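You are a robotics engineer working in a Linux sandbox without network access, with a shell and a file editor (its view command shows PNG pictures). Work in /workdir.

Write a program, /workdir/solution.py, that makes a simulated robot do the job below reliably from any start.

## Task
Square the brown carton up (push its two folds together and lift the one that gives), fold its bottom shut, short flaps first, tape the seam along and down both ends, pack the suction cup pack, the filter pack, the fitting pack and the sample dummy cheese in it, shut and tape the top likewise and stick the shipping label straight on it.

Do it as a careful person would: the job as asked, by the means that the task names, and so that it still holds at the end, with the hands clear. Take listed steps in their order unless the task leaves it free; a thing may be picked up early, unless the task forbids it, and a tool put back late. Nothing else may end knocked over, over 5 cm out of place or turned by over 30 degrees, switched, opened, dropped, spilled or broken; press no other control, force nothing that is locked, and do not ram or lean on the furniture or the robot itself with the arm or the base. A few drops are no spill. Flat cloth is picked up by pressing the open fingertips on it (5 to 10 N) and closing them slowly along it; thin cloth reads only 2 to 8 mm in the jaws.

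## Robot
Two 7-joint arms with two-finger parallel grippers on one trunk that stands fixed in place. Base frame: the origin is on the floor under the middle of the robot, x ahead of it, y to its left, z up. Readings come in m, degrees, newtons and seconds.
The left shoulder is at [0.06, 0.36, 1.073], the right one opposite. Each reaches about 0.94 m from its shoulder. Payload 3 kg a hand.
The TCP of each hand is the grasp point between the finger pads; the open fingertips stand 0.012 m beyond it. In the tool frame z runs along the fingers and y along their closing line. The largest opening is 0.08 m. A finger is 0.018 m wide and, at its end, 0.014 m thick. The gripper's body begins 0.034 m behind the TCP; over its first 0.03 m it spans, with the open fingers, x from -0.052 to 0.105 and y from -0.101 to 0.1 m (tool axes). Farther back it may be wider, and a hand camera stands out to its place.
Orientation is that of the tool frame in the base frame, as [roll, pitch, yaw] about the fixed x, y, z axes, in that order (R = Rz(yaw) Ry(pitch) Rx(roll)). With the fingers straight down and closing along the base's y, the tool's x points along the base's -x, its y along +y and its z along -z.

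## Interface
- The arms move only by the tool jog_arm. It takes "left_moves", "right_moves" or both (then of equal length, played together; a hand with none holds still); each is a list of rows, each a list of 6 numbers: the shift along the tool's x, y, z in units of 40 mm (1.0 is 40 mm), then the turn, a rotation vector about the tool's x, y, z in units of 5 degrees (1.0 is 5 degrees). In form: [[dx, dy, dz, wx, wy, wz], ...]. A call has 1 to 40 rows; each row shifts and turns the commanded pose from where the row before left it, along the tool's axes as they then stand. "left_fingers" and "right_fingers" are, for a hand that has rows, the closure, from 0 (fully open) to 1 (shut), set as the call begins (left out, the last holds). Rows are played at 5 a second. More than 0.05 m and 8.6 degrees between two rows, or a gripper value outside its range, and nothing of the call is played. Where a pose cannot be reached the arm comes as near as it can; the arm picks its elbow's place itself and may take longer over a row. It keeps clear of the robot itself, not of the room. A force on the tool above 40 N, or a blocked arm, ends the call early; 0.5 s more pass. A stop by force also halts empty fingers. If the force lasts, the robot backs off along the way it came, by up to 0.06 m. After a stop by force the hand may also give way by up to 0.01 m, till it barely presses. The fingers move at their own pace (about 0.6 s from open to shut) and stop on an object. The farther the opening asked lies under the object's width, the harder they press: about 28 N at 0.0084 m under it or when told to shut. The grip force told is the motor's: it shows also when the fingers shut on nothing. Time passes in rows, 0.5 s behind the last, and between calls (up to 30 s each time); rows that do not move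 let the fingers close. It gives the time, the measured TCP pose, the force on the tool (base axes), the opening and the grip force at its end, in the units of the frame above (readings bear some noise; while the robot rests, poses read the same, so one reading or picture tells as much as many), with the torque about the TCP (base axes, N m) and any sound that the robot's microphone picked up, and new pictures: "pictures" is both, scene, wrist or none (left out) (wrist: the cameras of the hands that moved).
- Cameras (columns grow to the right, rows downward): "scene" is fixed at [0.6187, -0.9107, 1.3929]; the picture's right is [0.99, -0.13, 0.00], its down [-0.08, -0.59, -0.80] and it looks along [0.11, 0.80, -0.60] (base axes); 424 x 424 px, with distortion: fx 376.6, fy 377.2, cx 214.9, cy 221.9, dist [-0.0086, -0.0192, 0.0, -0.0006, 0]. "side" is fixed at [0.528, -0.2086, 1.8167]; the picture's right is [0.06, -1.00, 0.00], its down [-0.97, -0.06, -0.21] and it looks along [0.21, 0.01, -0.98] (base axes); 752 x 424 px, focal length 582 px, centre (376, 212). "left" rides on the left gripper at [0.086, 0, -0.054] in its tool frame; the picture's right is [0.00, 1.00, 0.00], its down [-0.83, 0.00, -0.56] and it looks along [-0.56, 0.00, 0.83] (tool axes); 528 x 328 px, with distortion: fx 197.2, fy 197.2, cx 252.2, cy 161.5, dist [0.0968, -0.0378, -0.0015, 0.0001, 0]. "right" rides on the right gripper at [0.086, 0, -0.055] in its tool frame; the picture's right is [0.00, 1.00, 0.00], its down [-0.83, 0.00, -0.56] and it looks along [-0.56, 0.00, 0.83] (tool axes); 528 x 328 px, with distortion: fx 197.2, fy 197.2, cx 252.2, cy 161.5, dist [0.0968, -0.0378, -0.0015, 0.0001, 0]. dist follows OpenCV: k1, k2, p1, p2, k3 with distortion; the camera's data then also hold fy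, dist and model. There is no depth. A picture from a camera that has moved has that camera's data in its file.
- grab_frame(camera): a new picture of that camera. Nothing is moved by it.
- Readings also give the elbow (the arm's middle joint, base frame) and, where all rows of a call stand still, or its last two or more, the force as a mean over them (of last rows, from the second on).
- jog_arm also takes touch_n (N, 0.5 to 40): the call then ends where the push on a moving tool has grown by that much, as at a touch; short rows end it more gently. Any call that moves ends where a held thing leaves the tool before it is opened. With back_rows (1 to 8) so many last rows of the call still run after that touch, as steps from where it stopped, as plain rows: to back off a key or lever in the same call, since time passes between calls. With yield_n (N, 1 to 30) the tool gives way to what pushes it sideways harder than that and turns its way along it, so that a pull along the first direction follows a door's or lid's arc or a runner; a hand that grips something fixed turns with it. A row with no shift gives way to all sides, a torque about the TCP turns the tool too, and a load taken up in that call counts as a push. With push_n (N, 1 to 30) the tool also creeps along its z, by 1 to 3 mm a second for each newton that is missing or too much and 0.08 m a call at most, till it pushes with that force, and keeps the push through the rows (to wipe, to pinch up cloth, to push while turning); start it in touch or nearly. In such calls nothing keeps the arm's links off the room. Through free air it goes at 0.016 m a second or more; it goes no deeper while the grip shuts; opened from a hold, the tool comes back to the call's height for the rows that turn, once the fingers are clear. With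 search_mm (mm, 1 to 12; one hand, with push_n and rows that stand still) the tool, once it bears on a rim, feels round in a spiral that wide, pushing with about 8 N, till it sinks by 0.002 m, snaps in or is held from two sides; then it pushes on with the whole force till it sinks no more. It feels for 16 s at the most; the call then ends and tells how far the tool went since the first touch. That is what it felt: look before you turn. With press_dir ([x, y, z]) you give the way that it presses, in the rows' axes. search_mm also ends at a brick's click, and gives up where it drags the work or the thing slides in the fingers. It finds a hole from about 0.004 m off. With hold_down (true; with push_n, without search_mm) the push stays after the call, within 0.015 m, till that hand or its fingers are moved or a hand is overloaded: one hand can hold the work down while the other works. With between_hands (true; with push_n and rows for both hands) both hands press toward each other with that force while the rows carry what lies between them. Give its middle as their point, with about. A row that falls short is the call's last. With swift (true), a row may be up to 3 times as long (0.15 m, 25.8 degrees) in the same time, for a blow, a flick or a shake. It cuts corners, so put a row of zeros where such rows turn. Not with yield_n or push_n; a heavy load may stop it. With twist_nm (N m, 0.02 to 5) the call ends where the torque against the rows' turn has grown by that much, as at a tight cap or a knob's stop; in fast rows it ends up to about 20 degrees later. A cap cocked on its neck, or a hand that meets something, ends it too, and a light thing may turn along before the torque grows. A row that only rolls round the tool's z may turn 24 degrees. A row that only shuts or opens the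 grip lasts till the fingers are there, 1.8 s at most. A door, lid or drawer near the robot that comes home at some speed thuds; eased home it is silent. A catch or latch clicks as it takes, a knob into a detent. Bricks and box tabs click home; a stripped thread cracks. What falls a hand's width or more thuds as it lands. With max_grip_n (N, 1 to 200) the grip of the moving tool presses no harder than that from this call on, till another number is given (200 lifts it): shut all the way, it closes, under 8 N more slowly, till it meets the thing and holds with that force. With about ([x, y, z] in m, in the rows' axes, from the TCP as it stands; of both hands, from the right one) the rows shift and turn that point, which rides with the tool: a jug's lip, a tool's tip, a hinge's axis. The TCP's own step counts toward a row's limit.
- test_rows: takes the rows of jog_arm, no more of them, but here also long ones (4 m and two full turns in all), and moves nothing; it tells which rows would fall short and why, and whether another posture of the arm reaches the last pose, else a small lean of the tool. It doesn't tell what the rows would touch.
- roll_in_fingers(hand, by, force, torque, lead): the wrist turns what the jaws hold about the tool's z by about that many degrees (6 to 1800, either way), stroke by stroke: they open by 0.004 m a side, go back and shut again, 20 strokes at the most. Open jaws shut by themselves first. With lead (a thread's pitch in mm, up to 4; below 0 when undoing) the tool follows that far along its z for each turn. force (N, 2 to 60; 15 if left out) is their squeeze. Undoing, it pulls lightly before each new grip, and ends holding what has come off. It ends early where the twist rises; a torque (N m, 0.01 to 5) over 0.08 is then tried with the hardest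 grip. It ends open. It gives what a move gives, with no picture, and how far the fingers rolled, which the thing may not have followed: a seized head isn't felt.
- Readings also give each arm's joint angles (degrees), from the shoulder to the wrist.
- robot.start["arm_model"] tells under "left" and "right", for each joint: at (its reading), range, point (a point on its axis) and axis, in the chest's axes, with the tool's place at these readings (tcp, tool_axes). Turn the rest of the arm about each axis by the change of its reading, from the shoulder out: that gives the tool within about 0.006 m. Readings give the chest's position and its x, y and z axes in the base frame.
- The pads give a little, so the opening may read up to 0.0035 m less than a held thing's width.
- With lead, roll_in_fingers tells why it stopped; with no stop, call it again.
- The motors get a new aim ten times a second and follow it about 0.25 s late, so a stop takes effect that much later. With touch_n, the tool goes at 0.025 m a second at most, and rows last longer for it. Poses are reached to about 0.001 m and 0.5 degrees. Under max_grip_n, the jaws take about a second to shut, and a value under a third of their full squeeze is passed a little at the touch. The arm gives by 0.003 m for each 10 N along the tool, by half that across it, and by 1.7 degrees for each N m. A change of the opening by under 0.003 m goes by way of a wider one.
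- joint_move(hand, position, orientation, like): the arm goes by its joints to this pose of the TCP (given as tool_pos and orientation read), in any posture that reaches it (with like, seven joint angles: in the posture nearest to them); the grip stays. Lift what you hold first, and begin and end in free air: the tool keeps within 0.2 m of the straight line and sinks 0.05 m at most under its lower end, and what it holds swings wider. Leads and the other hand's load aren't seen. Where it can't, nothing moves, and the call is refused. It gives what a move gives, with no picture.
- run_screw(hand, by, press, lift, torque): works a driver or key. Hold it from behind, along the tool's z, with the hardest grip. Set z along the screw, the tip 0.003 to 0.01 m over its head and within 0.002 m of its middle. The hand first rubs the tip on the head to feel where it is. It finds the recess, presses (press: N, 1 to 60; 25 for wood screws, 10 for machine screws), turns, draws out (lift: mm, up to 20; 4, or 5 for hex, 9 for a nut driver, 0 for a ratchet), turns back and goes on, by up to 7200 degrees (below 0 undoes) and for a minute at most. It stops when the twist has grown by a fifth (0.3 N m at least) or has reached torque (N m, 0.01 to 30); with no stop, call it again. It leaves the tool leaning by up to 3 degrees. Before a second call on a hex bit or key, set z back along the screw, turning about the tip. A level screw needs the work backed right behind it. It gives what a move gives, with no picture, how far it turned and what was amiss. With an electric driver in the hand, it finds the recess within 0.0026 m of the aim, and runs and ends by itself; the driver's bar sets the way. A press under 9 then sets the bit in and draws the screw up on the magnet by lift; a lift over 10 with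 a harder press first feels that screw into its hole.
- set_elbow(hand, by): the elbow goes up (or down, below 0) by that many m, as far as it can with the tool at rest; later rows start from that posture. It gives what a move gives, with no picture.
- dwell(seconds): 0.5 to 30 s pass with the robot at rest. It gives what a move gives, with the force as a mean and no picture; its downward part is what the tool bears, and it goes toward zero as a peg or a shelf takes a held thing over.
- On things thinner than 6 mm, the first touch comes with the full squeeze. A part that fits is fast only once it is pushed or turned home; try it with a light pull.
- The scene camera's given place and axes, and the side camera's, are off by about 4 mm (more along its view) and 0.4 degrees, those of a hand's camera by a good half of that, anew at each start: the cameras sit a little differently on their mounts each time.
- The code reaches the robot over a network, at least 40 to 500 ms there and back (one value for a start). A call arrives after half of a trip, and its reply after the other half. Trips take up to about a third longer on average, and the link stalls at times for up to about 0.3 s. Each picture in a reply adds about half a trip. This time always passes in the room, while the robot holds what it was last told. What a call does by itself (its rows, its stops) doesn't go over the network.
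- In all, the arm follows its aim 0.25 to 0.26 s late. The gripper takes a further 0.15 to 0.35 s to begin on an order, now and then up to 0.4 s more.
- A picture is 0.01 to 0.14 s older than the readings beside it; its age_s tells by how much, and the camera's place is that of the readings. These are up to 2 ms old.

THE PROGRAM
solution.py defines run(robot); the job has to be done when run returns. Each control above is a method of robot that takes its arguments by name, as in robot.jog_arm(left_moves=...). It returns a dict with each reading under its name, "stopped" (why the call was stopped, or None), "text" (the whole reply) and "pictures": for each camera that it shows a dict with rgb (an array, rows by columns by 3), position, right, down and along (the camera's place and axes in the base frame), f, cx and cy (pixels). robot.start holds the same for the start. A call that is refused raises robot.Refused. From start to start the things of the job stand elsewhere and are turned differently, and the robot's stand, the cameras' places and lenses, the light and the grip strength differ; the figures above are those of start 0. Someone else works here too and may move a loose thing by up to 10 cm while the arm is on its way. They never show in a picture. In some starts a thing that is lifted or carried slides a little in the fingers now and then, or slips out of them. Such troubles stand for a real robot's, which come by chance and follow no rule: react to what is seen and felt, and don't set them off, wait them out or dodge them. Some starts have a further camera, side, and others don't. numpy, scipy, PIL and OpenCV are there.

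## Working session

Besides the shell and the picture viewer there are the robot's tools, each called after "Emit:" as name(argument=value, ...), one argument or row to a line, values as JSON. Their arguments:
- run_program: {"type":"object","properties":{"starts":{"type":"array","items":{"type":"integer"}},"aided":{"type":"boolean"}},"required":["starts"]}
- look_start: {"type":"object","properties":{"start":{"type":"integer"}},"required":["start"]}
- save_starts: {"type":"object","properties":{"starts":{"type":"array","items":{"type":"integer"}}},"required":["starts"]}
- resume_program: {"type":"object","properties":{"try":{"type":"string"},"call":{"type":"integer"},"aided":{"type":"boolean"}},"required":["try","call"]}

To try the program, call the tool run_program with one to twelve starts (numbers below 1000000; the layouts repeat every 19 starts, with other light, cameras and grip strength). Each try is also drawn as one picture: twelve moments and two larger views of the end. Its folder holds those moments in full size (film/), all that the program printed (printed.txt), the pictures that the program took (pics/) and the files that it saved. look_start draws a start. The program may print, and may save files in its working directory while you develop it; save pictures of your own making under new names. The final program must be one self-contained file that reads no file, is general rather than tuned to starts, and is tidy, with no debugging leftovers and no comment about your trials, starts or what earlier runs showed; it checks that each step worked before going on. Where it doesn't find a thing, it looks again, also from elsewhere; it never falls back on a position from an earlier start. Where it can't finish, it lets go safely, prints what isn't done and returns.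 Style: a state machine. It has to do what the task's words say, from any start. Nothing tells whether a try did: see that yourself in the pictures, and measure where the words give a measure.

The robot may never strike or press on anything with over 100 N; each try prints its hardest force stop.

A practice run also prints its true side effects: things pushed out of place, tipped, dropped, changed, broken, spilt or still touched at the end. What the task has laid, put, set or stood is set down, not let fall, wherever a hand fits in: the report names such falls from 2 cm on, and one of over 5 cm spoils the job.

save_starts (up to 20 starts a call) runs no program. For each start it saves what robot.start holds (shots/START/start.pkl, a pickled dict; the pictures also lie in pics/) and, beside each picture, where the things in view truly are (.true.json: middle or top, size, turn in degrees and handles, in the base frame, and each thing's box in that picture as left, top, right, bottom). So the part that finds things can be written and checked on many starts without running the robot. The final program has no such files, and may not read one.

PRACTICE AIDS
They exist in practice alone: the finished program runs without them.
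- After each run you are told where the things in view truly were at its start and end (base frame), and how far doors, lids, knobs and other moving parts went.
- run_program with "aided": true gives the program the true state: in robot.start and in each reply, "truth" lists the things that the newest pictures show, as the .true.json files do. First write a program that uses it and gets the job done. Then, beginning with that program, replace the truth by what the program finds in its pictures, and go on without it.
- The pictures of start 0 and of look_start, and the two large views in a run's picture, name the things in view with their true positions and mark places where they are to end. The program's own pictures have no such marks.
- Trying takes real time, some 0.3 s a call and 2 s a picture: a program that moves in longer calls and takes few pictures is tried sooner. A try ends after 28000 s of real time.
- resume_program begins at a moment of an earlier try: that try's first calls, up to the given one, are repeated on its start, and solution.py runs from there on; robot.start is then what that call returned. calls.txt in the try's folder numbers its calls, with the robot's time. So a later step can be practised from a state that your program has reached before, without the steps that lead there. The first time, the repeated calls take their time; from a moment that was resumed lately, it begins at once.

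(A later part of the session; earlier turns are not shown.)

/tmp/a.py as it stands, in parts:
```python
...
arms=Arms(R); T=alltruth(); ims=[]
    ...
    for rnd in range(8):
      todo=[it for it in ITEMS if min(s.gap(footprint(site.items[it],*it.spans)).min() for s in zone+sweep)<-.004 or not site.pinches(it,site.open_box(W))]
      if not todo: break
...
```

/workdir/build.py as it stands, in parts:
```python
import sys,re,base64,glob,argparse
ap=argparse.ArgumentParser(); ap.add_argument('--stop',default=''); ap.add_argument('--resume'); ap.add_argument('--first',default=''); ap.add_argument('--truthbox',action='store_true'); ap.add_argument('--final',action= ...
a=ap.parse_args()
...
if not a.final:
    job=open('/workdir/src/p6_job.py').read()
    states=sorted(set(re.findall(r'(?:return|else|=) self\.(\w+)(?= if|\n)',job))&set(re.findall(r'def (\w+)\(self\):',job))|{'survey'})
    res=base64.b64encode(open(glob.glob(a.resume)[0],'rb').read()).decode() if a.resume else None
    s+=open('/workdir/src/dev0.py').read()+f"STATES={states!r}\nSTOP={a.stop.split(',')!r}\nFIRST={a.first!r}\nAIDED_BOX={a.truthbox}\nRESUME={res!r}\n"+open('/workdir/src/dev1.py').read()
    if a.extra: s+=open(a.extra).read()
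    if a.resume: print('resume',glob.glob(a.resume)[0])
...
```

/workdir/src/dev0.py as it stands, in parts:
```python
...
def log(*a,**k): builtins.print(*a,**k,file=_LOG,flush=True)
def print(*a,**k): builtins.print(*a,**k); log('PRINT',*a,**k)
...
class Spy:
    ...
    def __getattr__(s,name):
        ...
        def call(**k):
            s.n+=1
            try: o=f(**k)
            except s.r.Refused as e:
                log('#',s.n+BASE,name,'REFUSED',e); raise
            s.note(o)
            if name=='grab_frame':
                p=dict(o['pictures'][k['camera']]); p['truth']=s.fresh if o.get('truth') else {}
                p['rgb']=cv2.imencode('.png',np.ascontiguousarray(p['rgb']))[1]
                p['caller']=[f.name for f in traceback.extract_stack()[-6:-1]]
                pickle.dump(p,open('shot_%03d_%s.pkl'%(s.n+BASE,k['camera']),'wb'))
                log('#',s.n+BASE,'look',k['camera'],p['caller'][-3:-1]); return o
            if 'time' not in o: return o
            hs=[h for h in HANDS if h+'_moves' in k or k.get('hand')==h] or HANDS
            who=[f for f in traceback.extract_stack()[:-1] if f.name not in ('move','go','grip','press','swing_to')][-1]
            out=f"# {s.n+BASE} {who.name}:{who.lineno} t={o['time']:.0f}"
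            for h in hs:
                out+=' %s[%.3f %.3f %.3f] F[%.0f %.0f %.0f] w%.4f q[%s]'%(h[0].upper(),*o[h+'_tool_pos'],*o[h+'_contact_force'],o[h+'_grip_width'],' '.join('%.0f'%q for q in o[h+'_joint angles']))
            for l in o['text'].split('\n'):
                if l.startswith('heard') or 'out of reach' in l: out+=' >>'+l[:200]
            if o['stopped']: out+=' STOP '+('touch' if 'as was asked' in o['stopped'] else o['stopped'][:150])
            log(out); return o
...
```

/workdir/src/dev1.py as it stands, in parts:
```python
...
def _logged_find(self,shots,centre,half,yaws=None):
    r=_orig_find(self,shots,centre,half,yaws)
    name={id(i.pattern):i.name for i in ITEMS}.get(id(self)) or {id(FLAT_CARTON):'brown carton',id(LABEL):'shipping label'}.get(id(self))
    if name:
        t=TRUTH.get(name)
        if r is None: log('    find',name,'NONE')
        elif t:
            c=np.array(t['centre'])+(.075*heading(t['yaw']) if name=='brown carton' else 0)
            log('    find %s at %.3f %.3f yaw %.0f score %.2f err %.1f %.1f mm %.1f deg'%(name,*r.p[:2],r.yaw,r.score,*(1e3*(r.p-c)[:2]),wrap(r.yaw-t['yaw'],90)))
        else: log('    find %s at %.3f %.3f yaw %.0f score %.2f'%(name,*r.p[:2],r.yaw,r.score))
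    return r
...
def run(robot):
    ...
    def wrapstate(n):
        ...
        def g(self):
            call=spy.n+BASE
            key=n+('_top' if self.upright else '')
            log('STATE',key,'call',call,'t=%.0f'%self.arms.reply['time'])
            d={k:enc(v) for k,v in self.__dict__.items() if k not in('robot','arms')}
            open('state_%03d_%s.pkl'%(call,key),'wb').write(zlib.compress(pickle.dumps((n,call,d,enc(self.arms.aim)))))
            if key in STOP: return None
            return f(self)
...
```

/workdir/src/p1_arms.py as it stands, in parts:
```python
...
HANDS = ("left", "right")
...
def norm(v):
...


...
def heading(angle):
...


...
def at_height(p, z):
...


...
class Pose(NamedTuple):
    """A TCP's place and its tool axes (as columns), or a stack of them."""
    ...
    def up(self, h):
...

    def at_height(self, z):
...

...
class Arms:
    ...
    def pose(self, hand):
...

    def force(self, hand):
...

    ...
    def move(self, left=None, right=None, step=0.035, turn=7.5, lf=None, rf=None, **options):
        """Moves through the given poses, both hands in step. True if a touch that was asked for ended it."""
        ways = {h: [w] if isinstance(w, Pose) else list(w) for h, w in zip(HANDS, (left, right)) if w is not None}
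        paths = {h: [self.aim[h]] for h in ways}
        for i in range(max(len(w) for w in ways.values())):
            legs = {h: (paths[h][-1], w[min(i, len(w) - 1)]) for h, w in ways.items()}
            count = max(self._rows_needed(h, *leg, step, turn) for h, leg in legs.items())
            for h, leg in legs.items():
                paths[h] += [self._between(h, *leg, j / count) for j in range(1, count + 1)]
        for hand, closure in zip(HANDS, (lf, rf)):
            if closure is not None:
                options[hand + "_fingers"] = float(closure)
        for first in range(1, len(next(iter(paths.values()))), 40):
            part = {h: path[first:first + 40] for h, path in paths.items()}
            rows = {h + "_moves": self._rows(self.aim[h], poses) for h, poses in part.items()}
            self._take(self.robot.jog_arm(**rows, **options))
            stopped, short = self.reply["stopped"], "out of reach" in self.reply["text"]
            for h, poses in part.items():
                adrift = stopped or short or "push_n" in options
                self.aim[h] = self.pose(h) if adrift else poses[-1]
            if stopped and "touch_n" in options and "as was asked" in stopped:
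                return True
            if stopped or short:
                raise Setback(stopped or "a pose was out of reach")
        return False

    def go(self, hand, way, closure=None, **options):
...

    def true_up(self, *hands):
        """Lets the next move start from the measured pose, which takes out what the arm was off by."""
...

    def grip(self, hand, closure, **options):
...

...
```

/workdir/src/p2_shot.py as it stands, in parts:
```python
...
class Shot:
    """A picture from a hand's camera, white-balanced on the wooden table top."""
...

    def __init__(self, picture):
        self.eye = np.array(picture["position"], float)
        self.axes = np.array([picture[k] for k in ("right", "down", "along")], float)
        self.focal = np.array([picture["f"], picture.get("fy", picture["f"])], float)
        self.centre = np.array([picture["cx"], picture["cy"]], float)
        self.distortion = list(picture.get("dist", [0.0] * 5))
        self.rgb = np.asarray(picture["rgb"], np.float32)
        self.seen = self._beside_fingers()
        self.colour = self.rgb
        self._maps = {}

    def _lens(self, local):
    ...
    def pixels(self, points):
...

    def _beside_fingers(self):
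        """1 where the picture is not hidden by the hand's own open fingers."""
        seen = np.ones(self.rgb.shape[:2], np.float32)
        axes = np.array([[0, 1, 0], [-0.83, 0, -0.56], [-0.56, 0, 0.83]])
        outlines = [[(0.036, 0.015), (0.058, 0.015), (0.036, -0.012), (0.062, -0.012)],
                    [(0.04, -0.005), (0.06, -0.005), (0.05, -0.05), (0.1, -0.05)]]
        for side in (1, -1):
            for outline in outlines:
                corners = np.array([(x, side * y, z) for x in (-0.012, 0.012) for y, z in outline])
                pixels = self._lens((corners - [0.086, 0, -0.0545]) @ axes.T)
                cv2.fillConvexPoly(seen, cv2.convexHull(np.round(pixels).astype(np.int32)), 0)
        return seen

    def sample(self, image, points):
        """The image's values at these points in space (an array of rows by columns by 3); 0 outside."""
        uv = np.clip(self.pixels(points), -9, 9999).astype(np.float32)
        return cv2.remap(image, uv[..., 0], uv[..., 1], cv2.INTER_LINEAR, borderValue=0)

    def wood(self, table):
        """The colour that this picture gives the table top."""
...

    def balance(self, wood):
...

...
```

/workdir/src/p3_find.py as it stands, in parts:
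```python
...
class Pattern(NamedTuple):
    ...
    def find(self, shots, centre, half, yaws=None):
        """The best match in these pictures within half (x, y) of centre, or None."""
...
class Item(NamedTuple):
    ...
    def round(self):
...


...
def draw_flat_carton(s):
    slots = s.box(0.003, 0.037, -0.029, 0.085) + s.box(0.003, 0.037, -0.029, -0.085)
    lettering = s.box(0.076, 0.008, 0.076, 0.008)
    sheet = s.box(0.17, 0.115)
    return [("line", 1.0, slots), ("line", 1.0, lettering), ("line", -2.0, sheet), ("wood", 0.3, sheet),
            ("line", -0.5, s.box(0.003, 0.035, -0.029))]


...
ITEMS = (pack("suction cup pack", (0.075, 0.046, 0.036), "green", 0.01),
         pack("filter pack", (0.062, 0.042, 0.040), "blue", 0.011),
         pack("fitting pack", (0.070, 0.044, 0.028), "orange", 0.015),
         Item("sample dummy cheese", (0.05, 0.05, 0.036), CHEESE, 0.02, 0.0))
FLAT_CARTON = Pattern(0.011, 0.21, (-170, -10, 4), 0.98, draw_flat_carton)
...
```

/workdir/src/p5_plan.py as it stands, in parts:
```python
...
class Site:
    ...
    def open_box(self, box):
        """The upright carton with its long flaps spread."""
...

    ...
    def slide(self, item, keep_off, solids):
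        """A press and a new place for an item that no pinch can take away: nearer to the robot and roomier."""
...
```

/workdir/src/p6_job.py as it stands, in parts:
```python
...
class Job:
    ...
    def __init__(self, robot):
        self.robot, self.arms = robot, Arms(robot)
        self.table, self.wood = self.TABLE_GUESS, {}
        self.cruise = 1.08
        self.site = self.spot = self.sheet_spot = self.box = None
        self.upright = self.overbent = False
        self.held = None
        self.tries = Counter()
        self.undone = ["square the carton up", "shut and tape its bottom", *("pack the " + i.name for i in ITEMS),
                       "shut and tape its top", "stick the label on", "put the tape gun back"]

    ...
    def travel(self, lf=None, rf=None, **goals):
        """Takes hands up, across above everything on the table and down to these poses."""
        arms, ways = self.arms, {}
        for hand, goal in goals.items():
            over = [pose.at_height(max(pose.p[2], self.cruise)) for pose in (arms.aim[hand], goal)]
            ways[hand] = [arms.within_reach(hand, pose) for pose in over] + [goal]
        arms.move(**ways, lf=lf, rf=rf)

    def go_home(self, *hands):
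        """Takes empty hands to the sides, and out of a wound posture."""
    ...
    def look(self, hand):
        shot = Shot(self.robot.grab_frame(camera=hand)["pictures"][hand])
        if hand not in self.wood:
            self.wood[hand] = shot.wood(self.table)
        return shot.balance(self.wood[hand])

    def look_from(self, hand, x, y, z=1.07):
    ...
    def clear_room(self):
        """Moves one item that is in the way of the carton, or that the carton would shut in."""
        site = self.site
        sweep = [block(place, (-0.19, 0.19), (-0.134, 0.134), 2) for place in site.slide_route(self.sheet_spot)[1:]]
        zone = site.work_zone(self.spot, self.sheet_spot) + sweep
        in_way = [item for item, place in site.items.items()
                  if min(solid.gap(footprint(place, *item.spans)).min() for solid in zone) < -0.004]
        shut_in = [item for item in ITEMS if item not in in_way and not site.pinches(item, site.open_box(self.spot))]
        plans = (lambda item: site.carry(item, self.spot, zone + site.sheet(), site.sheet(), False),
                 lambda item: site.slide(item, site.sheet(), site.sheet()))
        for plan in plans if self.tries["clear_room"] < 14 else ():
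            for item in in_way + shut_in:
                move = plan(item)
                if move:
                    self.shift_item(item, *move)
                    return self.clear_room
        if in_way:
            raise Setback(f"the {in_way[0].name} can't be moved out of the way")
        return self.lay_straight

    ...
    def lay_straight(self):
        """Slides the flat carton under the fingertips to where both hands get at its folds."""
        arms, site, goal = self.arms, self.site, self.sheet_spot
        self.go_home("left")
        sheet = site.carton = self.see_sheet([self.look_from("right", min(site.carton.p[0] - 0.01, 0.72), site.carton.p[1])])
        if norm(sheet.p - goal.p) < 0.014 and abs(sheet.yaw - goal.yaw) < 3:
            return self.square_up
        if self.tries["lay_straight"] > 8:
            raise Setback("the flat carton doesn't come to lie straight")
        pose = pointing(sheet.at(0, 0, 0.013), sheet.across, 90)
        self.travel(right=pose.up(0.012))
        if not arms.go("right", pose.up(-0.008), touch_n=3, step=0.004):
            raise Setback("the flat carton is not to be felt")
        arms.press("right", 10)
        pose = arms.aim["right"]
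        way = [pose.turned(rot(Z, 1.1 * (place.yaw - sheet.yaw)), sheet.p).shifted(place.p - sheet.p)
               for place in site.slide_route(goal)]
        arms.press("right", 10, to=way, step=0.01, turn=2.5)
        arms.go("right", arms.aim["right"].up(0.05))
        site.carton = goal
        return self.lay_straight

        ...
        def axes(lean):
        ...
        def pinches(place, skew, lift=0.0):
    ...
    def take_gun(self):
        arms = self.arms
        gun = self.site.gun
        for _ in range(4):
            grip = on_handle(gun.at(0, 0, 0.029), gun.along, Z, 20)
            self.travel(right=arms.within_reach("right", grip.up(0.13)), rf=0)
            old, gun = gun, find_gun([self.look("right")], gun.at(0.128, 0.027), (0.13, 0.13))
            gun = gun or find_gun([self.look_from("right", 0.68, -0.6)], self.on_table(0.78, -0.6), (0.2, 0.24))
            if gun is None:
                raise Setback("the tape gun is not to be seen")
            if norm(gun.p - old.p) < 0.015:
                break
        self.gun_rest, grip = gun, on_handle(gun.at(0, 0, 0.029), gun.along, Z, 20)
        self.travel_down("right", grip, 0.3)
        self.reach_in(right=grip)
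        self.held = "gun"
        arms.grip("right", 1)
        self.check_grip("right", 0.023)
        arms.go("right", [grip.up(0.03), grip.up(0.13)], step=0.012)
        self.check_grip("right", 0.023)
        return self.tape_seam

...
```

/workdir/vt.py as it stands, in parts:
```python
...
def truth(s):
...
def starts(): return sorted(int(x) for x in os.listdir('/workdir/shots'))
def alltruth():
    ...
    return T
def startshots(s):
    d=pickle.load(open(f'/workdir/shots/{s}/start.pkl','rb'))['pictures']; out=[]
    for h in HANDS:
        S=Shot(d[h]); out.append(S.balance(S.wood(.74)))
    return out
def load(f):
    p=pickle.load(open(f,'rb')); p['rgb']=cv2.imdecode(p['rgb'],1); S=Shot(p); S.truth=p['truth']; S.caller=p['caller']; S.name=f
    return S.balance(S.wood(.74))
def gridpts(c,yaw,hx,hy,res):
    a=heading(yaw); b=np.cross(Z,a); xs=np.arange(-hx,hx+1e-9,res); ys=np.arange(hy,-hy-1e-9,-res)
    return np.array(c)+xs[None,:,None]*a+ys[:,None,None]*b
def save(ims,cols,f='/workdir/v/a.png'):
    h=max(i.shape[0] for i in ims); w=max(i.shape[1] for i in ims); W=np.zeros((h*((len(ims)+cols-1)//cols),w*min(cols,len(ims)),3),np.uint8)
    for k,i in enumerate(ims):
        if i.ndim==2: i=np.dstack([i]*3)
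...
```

```bash
cd /workdir; python3 - <<'E'
s=open('src/p2_shot.py').read()
s=s.replace('''    def __init__(self, picture):
        self.eye = np.array(picture["position"], float)
        self.axes = np.array([picture[k] for k in ("right", "down", "along")], float)
''','''    # The camera's drawn place and axes in the tool frame, and the outline (right, down; mm) that it would see
    # of an open finger's black pad at PAD_DEPTH.
    PLACE, AXES = np.array([0.0857, 0.0, -0.0546]), np.array([[0, 1, 0], [-0.827, 0, -0.562], [-0.562, 0, 0.827]])
    PAD = np.array([(48.3, 26.9), (37.9, 27.1), (37.4, 29.0), (37.9, 30.9), (36.3, 31.5), (35.8, 34.6), (36.4, 40.2),
                    (39.2, 42.6), (38.4, 44.7), (40.5, 51.0), (49.1, 51.3), (54.8, 40.9), (56.0, 40.7)])
    PAD_DEPTH = 0.095

    def __init__(self, picture, tool, mount=(0.0, 0.0, 0.0)):
        """mount: how far the camera sits from its drawn place, along its own axes."""
        self.mount = np.asarray(mount, float)
        self.eye = tool.p + tool.R @ (self.PLACE + self.mount @ self.AXES)
        self.axes = np.array([picture[k] for k in ("right", "down", "along")], float)
''')
s=s.replace('''        self.centre = np.array([picture["cx"], picture["cy"]], float)''','''        self.centre = np.array([picture["cx"], picture["cy"]], float) - 0.5''')
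s=s.replace('''        axes = np.array([[0, 1, 0], [-0.83, 0, -0.56], [-0.56, 0, 0.83]])
''','')
s=s.replace("self._lens((corners - [0.086, 0, -0.0545]) @ axes.T)","self._lens((corners - self.PLACE) @ self.AXES.T - self.mount)")
s=s.replace('''    def sample(self''','''    def _pad(self, side, mount):
        return self._lens(np.column_stack([self.PAD * (side, 1) / 1000, [self.PAD_DEPTH] * len(self.PAD)]) - mount)

    def find_mount(self, other):
        """Where the camera really sits, from where the open fingers' pads show in this picture and another."""
        def slopes(image):
            image = cv2.GaussianBlur(image.astype(np.float32), (0, 0), 1.0)
            return np.dstack([cv2.Sobel(image, cv2.CV_32F, 1, 0), cv2.Sobel(image, cv2.CV_32F, 0, 1)])

        picture = slopes(np.sqrt(np.maximum(self.rgb, other.rgb).mean(axis=2)))
        mount = np.zeros(3)
        for reach in (24, 5):
            middles = []
            for side in (1, -1):
                outline = self._pad(side, mount)
                corner = np.floor(outline.min(axis=0)).astype(int) - 5
                width, height = np.ceil(outline.max(axis=0)).astype(int) + 6 - corner
                drawn = np.ones((8 * height, 8 * width), np.float32)
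                cv2.fillPoly(drawn, [np.round(8 * (outline - corner) + 3.5).astype(np.int32)], 0)
                window = picture[corner[1] - reach:, corner[0] - reach:][:height + 2 * reach, :width + 2 * reach]
                match = cv2.matchTemplate(window, slopes(cv2.resize(drawn, (width, height), interpolation=cv2.INTER_AREA)),
                                          cv2.TM_CCORR)
                peak = cv2.minMaxLoc(cv2.resize(match, None, fx=8, fy=8, interpolation=cv2.INTER_CUBIC))[3]
                middles.append(outline.mean(axis=0) + (np.array(peak) - 3.5) / 8 - reach)
            mount = least_squares(lambda m: np.ravel([self._pad(side, m).mean(axis=0) - middle for side, middle
                                                      in zip((1, -1), middles)]), mount, x_scale=0.001).x
        return mount

    def sample(self''')
open('src/p2_shot.py','w').write(s)

s=open('src/p6_job.py').read()
s=s.replace('''        shot = Shot(self.robot.grab_frame(camera=hand)["pictures"][hand])
        if hand not in self.wood:
            self.wood[hand] = shot.wood(self.table)
        return shot.balance(self.wood[hand])
''','''        """A picture from a hand's camera. The first one, with the fingers open, also calibrates it."""
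        picture, tool = self.robot.grab_frame(camera=hand)["pictures"][hand], self.arms.pose(hand)
        if hand not in self.mount:
            self.mount[hand] = Shot(picture, tool).find_mount(Shot(self.robot.start["pictures"][hand], tool))
            self.wood[hand] = Shot(picture, tool).wood(self.table)
        return Shot(picture, tool, self.mount[hand]).balance(self.wood[hand])
''')
s=s.replace("self.table, self.wood = self.TABLE_GUESS, {}","self.table, self.mount, self.wood = self.TABLE_GUESS, {}, {}")
open('src/p6_job.py','w').write(s)

s=open('vt.py').read()
s=s.replace('''    d=pickle.load(open(f'/workdir/shots/{s}/start.pkl','rb'))['pictures']; out=[]
    for h in HANDS:
        S=Shot(d[h]); out.append(S.balance(S.wood(.74)))
    return out
''','''    D=pickle.load(open(f'/workdir/shots/{s}/start.pkl','rb')); d=D['pictures']; out=[]
    for h in HANDS:
        tool=Pose(np.array(D[h+'_tool_pos']),Rotation.from_euler('xyz',D[h+'_orientation'],degrees=True).as_matrix())
        S=Shot(d[h],tool); S=Shot(d[h],tool,S.find_mount(S) if cal else (0,0,0)); out.append(S.balance(S.wood(.74)))
    return out
''').replace("def startshots(s):","def startshots(s,cal=True):")
s=s.replace('''p['rgb']=cv2.imdecode(p['rgb'],1); S=Shot(p); S.truth=p['truth']; S.caller=p['caller']; S.name=f
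    return S.balance(S.wood(.74))''','''p['rgb']=cv2.imdecode(p['rgb'],1)
    if 'tool' in p: tool=Pose(*p['tool'])
    else:
        R=np.array([p[k] for k in('right','down','along')]).T@Shot.AXES; tool=Pose(np.array(p['position'])-R@Shot.PLACE,R)
    S=Shot(p,tool,p.get('mount',(0,0,0)))
    if 'mount' not in p: S=Shot(p,tool,S.find_mount(S))
    S.truth=p['truth']; S.caller=p['caller']; S.name=f; S.tool=tool; S.extra=p.get('extra')
    return S.balance(p['wood'] if 'wood' in p else S.wood(.74))''')
open('vt.py','w').write(s)

s=open('src/dev0.py').read()
s=s.replace('''                pickle.dump(p,''','''                h=k['camera']
                if h in HANDS and getattr(s,'job',None):
                    p['tool']=tuple(s.job.arms.pose(h)); p['extra']={'box':s.job.box and tuple(s.job.box),'state':s.state}
                    if h in s.job.mount: p['mount']=s.job.mount[h]; p['wood']=s.job.wood[h]
                pickle.dump(p,''')
open('src/dev0.py','w').write(s)
s=open('src/dev1.py').read()
s=s.replace("            log('STATE',key","            spy.job=self; spy.state=key\n            log('STATE',key")
open('src/dev1.py','w').write(s)
E
cat > /tmp/b.py <<'E'
exec(open('/workdir/vt.py').read())
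T=alltruth(); E={True:[],False:[]}; M=[]
for s in starts():
    for cal in (True,False):
        S=startshots(s,cal)
        if cal: M+=[x.mount for x in S]
        for k,sh in enumerate(S):
            for it in ITEMS:
                t=T[s%19][it.name]; c=at_height(t['centre'],.74)
                u=sh.pixels(c+.03*Z)
                if not(40<u[0]<490 and 20<u[1]<205): continue
                r=it.pattern.find([sh],c,(.02,.02),None if it.round else (t['yaw']-10,t['yaw']+10,10))
                if r and r.score>.55: E[cal].append([*(1e3*(r.p-c)[:2]),norm(c-sh.eye)])
for cal in E:
    e=np.array(E[cal]); print(cal,len(e),e.mean(0),e.std(0),np.abs(e).max(0))
M=np.array(M)*1e3; print(M.mean(0),M.std(0),np.abs(M).max(0))
for f in sorted(glob.glob('/workdir/runs/036_start2/shot*'))+sorted(glob.glob('/workdir/runs/034_*/shot*right*')):
    S=load(f); out=[]
    t=S.truth.get('brown carton')
    if t:
        c=at_height(t['centre'],.74)+.075*heading(t['yaw']); r=FLAT_CARTON.find([S],c,(.02,.02),(t['yaw']-4,t['yaw']+4,4))
        if r: out.append(('sheet',np.round(1e3*(r.p-c)[:2],1).tolist()))
    for it in ITEMS:
        t=S.truth.get(it.name)
        if t:
            c=at_height(t['centre'],.74); r=it.pattern.find([S],c,(.02,.02))
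            if r: out.append((it.name[:3],np.round(1e3*(r.p-c)[:2],1).tolist()))
    print(f[14:],S.mount*1e3,out)
E
python3 /tmp/b.py
```

```text
True 202 [-1.015 -0.441  0.461] [1.444 1.709 0.072] [6.    6.    0.675]
False 204 [-1.186 -0.931  0.462] [2.285 3.056 0.07 ] [ 7.    15.     0.659]
[0.267 0.03  0.097] [1.499 1.224 3.045] [4.56  3.032 8.12 ]
036_start2/shot_004_left.pkl [ 0.875  1.208 -2.004] [('sheet', [-1.0, -3.0]), ('suc', [0.0, -2.0]), ('fil', [-1.0, -1.0]), ('fit', [-2.0, -2.0]), ('sam', [-1.0, -2.0])]
036_start2/shot_005_right.pkl [-4.028  1.072  5.463] [('sheet', [4.0, 9.0])]
036_start2/shot_007_right.pkl [-4.025  0.982  5.57 ] [('sheet', [2.0, 4.0]), ('suc', [3.0, 5.0]), ('fil', [2.0, 2.0]), ('fit', [3.0, 5.0]), ('sam', [2.0, 3.0])]
036_start2/shot_012_right.pkl [-3.954  1.048  5.408] [('sheet', [2.0, 4.0]), ('suc', [2.0, 5.0]), ('fil', [2.0, 2.0]), ('fit', [3.0, 5.0]), ('sam', [2.0, 3.0])]
036_start2/shot_019_right.pkl [-4.001  0.958  5.514] [('sheet', [2.0, 4.0]), ('suc', [3.0, 6.0]), ('fil', [2.0, 3.0]), ('fit', [4.0, 5.0]), ('sam', [3.0, 3.0])]
034_start13/shot_005_right.pkl [-1.441  0.735  0.468] [('sheet', [-1.0, 2.0])]
034_start13/shot_007_right.pkl [-1.38   0.757  0.594] [('sheet', [0.0, 2.0]), ('suc', [-1.0, -1.0]), ('fil', [-1.0, 0.0]), ('fit', [-1.0, -2.0]), ('sam', [-2.0, 0.0])]
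034_start13/shot_017_right.pkl [-1.411  0.79   0.533] [('sheet', [0.0, 1.0]), ('suc', [-1.0, -1.0]), ('fil', [-1.0, 0.0]), ('fit', [-1.0, -2.0]), ('sam', [-2.0, 0.0])]
034_start13/shot_019_right.pkl [-1.383  0.735  0.468] [('sheet', [-1.0, 3.0])]
034_start14/shot_005_right.pkl [ 3.59  -0.711 -1.459] [('sheet', [1.0, 2.0]), ('fit', [0.0, -2.0])]
034_start14/shot_007_right.pkl [ 3.587 -0.651 -1.456] [('sheet', [1.0, 1.0]), ('suc', [1.0, 0.0]), ('fil', [0.0, -1.0]), ('fit', [-2.0, -1.0]), ('sam', [0.0, 0.0])]
034_start14/shot_017_right.pkl [ 3.531 -0.681 -1.457] [('sheet', [0.0, 1.0]), ('suc', [0.0, 0.0]), ('fil', [-1.0, -2.0]), ('fit', [-3.0, -1.0]), ('sam', [0.0, -1.0])]
034_start14/shot_019_right.pkl [ 3.652 -0.711 -1.459] [('sheet', [1.0, 3.0])]
034_start7/shot_005_right.pkl [-0.199  0.231 -1.072] [('sheet', [-1.0, 2.0])]
034_start7/shot_007_right.pkl [-0.259  0.135 -0.948] [('sheet', [-2.0, 1.0]), ('suc', [0.0, -1.0]), ('fil', [-1.0, -1.0]), ('fit', [-1.0, 0.0]), ('sam', [-2.0, -1.0])]
034_start7/shot_017_right.pkl [-0.202  0.171 -1.074] [('sheet', [0.0, 1.0]), ('fil', [-1.0, -1.0]), ('fit', [0.0, 0.0]), ('sam', [-1.0, -1.0])]
034_start7/shot_019_right.pkl [-0.23   0.115 -1.142] [('sheet', [-1.0, 3.0])]
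```

```bash
cd /workdir; python3 - <<'E'
s=open('src/p1_arms.py').read()
s=s.replace('''                adrift = stopped or short or "push_n" in options
''','''                adrift = stopped or short or "push_n" in options or norm(self.force(h)) < 2
''')
open('src/p1_arms.py','w').write(s)
s=open('src/p3_find.py').read()
s=s.replace("-0.029","-0.0305").replace("0.076, 0.008, 0.076, 0.008","0.076, 0.008, 0.0745, 0.008")
open('src/p3_find.py','w').write(s)
s=open('src/p6_job.py').read()
s=s.replace('''        arms.move(**ways, lf=lf, rf=rf)
''','''        arms.move(**ways, lf=lf, rf=rf)
        arms.true_up(*goals)
''')
s=s.replace('''        shut_in = [item for item in ITEMS if item not in in_way and not site.pinches(item, site.open_box(self.spot))]
''','''        box = site.open_box(self.spot)
        shut_in = [item for item in ITEMS if item not in in_way and not (site.pinches(item, box) or site.slide(item, box, box))]
''')
s=s.replace('''self.look_from("right", min(site.carton.p[0] - 0.01, 0.72), site.carton.p[1])''','''self.look_from("right", *site.carton.p[:2], self.table + 0.23)''')
s=s.replace('''        arms.go("right", [grip.up(0.03), grip.up(0.13)], step=0.012)
''','''        arms.go("right", [grip.up(0.03), grip.up(0.13)], step=0.012)
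        arms.true_up("right")
''')
open('src/p6_job.py','w').write(s)
s=open('/tmp/a.py').read()
s=s.replace("or not site.pinches(it,site.open_box(W))]","or not (site.pinches(it,site.open_box(W)) or site.slide(it,site.open_box(W),site.open_box(W)))]")
s=s.replace("S=Shot(p)","R_=np.array([p[k] for k in('right','down','along')]).T@Shot.AXES; S=Shot(p,Pose(np.array(p['position'])-R_@Shot.PLACE,R_))")
open('/tmp/a.py','w').write(s)
E
nohup python3 /tmp/a.py > /tmp/a.out 2>&1 &
python3 build.py --truthbox --stop take_gun
```

```text
1670 lines
```

Emit:
run_program(
  starts=[2],
  aided=true,
)

```text
start 2: the program ran to its end; ended at 109 s after 38 calls; force stops 0; side effects: none; picture: runs/037_start2/film.png
truly, at the start (base frame, m): brown carton middle [0.665, -0.135, 0.742], turned -91.0 degrees; suction cup pack middle [0.629, 0.198, 0.758], turned 148.0 degrees; brown carton inside top [0.623, -0.134, 0.818], turned -91.0 degrees; filter pack middle [0.646, 0.057, 0.76], turned 95.0 degrees; fitting pack middle [0.74, 0.186, 0.754], turned 160.0 degrees; sample dummy cheese middle [0.776, 0.021, 0.758], turned -95.0 degrees; shipping label middle [0.87, 0.115, 0.815], turned -90.0 degrees; brown carton back bottom flap middle [0.576, -0.283, 0.751], turned to 0.0 degrees (shut 90.0, open 0.0); brown carton right bottom flap middle [0.579, -0.313, 0.744], turned to -0.0 degrees (shut 90.0, open 0.0); brown carton front bottom flap middle [0.579, -0.133, 0.742], turned to 0.0 degrees (shut 90.0, open 0.0); brown carton left bottom flap middle [0.584, -0.103, 0.748], turned to 0.0 degrees (shut 90.0, open 0.0); brown carton back wall middle [0.662, -0.285, 0.751], turned to 178.0 degrees (shut 90.0, open 0.0); brown carton right wall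 middle [0.662, -0.315, 0.744], turned to 2.0 degrees (shut 90.0, open 0.0); brown carton left wall middle [0.666, -0.105, 0.748], turned to 2.0 degrees (shut 90.0, open 0.0); brown carton back top flap middle [0.749, -0.287, 0.751], turned to 0.0 degrees (shut 90.0, open 0.0); brown carton right top flap middle [0.744, -0.317, 0.744], turned to -0.0 degrees (shut 90.0, open 0.0)
truly, at the end (base frame, m): brown carton middle [0.678, -0.273, 0.864], turned 2.0 degrees; suction cup pack middle [0.629, 0.198, 0.758], turned 148.0 degrees; brown carton inside top [0.676, -0.197, 0.906], turned 2.0 degrees; filter pack middle [0.646, 0.057, 0.76], turned 95.0 degrees; fitting pack middle [0.74, 0.186, 0.754], turned 160.0 degrees; sample dummy cheese middle [0.776, 0.021, 0.758], turned -95.0 degrees; shipping label middle [0.87, 0.115, 0.815], turned -90.0 degrees; brown carton front bottom flap middle [0.678, -0.273, 0.95], turned to 0.1 degrees (shut 90.0, open 0.0); brown carton back bottom flap middle [0.759, -0.144, 0.95], turned to 1.4 degrees (shut 90.0, open 0.0); brown carton right bottom flap middle [0.825, -0.206, 0.946], turned to -0.0 degrees (shut 90.0, open 0.0); brown carton left bottom flap middle [0.611, -0.21, 0.946], turned to -1.4 degrees (shut 90.0, open 0.0); brown carton back wall middle [0.759, -0.143, 0.864], turned to 124.3 degrees (shut 90.0, open 0.0); brown carton right wall middle [0.825, -0.206, 0.864], turned to 55.7 degrees (shut 90.0, open 0.0); brown carton left wall middle [0.612, -0.21, 0.864], turned to 55.7 degrees (shut 90.0, open 0.0); brown carton front top flap middle [0.678, -0.272, 0.778], turned to 1.4 degrees (shut 90.0, open 0.0); brown carton back top flap middle [0.759, -0.143, 0.778], turned to -0.1 degrees (shut 90.0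, open 0.0)
truly, parts that move: brown carton back bottom flap turns from 90 (shut) to 0 (open) degrees: 0 at the start, -0.3 to 2 on the way, 1.4 at the end; brown carton right bottom flap turns from 90 (shut) to 0 (open) degrees: -0 at the start, -0 to -0 on the way, -0 at the end; brown carton front bottom flap turns from 90 (shut) to 0 (open) degrees: 0 at the start, 0 to 0.1 on the way, 0.1 at the end; brown carton left bottom flap turns from 90 (shut) to 0 (open) degrees: 0 at the start, -1.4 to 0 on the way, -1.4 at the end; brown carton back wall turns from 90 (shut) to 0 (open) degrees: 178 at the start, 92.9 to 178 on the way, 124.3 at the end; brown carton right wall turns from 90 (shut) to 0 (open) degrees: 2 at the start, 2 to 87.1 on the way, 55.7 at the end; brown carton left wall turns from 90 (shut) to 0 (open) degrees: 2 at the start, 2 to 87.1 on the way, 55.7 at the end; brown carton back top flap turns from 90 (shut) to 0 (open) degrees: 0 at the start, -0.1 to 0 on the way, -0.1 at the end
true_up: a pose was out of reach
Not done: square the carton up; shut and tape its bottom; pack the suction cup pack; pack the filter pack; pack the fitting pack; pack the sample dummy cheese; shut and tape its top; stick the label on; put the tape gun back
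```

```bash
cd /workdir; cat > lg.sh <<'E'
#!/bin/bash
# lg.sh run [from-pattern] : compact log
d=$(ls -d /workdir/runs/$1* | tail -1); echo $d
sed -n "/${2:-STATE}/,\$p" $d/log.txt | grep -v ' look ' | sed -e 's/ q\[[^]]*\]//g' -e 's/\[0\./[./g; s/ 0\././g; s/-0\./-./g; s/w0\./w./g' | cut -c1-${3:-190}
E
sed -i 's/s\/ 0\\.\/.\/g/s\/ 0\\.\/ .\/g/' lg.sh; chmod +x lg.sh; ./lg.sh 037 "STATE square_up"; cut -d' ' -f1,15- /tmp/a.out
```

```text
/workdir/runs/037_start2
STATE square_up call 19 t=41
# 20 travel:929 t=47 L[.658 -.032 .781] F[0 -0 1] w.0478 R[.656 -.428 .783] F[0 0 1] w.0480
# 21 reach_in:944 t=49 L[.653 -.033 .753] F[0 -0 -0] w.0478 R[.656 -.431 .755] F[0 0 -0] w.0480
# 22 square_up:1127 t=53 R[.656 -.409 .756] F[0 -8 -1] w.0480
# 23 square_up:1149 t=58 L[.655 -.036 .788] F[-1 9 0] w.0478 R[.657 -.375 .855] F[1 -8 4] w.0480
# 24 square_up:1149 t=66 L[.655 -.067 .775] F[0 11 0] w.0478 R[.657 -.348 .902] F[-1 -7 11] w.0480
# 25 square_up:1149 t=68 L[.656 -.067 .759] F[-1 16 5] w.0478 R[.657 -.353 .902] F[-0 -10 13] w.0480
# 26 square_up:1153 t=70 L[.654 -.061 .757] F[-0 -0 -0] w.0478 R[.657 -.373 .897] F[2 -1 5] w.0480
STATE stand_up call 26 t=70
# 27 travel:929 t=75 L[.498 -.184 .878] F[-1 0 -0] w.0560 R[.661 -.596 1.080] F[-1 0 1] w.0480
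# 28 reach_in:944 t=78 L[.546 -.184 .877] F[-0 -1 0] w.0560
# 29 stand_up:1167 t=80 L[.546 -.184 .877] F[-0 1 0] w.0029
# 30 stand_up:1176 t=89 L[.645 -.148 .987] F[0 0 -0] w.0029
# 31 stand_up:1176 t=91 L[.661 -.142 .985] F[-0 1 -0] w.0029
# 32 stand_up:1178 t=93 L[.660 -.142 .982] F[0 0 1] w.0029 STOP touch
# 33 stand_up:1179 t=95 L[.661 -.142 .982] F[-1 -0 0] w.0400
# 34 stand_up:1181 t=96 L[.642 -.143 1.027] F[-1 -0 0] w.0400
STATE true_up call 34 t=96
# 35 travel:929 t=99 L[.663 .161 1.083] F[0 1 -0] w.0400
# 36 travel:929 t=103 R[.698 -.211 1.093] F[-0 -0 -0] w.0799
    truebox [ .7185 -.208   .9118] yaw 2.0 skew -34.3 | [.678, -.273, .864] yaw 2.0 tilt 90 bb=1 bw=124 fb=0 ft=1 lb=-1 lt=0 lw=56 rb=0 rw=56
# 38 travel:929 t=109 L[.681 -.107 1.053] F[-0 2 -0] w.0360 R[.745 -.261 1.054] F[0 1 -1] w.0364 >>left hand out of reach, approached as far as the arm can: row 23 (row 23: the arm would mee
PRINT true_up: a pose was out of reach
PRINT Not done: square the carton up; shut and tape its bottom; pack the suction cup pack; pack the filter pack; pack the fitting pack; pack the sample dummy cheese; shut and tape its top; s
END t=109 calls 38
0 min gap 0.023 fil:l0 | fit:l21D sam:l0 label left 0.00 t9
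1 gap 0.095 sam:l0 | suc:l0D fil:l0 fit:l0 label left 0.00 t10
2 gap 0.098 | suc:l0 fit:l0 sam:l9 label left 0.00 t9
3 gap 0.014 fil:l0 sam:r10 | suc:l0 fit:l12D label left 0.00 t8
4 gap 0.062 | suc:l12D suc:l0 fit:l0 label left 0.00 t6
5 0.078 suc:l0 fil:r26 | fil:l0 fit:l0D fit:l0 label left 0.00 t8
6 0.011 suc:l0 | fit:l21D fit:l0D sam:l0 label left 0.00 t8
7 gap 0.046 fil:l0 | sam:l0 label left 0.00 t6
8 gap 0.043 sam:l33 | fil:l0 fit:l0 label left 0.00 t5
9 gap 0.035 | fil:l0 fit:l0 label left 0.00 t3
10 0.069 fil:l0 | suc:l17 fit:l0 sam:l0 label right 0.18 t5
11 gap 0.072 fil:l0 fit:r31D fit:l18 | suc:l12D suc:l0 label left 0.00 t6
12 0.040 fil:l0 sam:l10 | suc:l0 label left 0.00 t4
13 gap 0.067 | suc:l0D suc:l0D suc:l0D LOOP fit:l0 sam:l9 label left 0.00 t7
14 gap 0.058 fil:l0 fit:l26 | label left 0.00 t3
15 gap 0.027 suc:l0 | sam:l0 label left 0.00 t5
16 gap 0.099 fil:l17 fit:l0 | suc:l0 sam:l18 label left 0.00 t6
17 gap 0.015 | fit:l0 sam:l0 label left 0.00 t5
18 gap 0.088 fil:l0 sam:l10 | label left 0.00 t3
(800,
```

```bash
cd /workdir; ls; wc -l src/*
```

```text
__pycache__
build.py
camu.py
e0.py
e1.py
exp_square.py
k1.py
kin.py
layouts.py
lg.sh
lib0.py
mont.py
pics
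runs
shots
solution.py
src
start0
v
vt.py
   48 src/dev0.py
   85 src/dev1.py
  260 src/p1_arms.py
  125 src/p2_shot.py
  160 src/p3_find.py
  294 src/p5_plan.py
  693 src/p6_job.py
   23 src/t1.py
 1688 total
```

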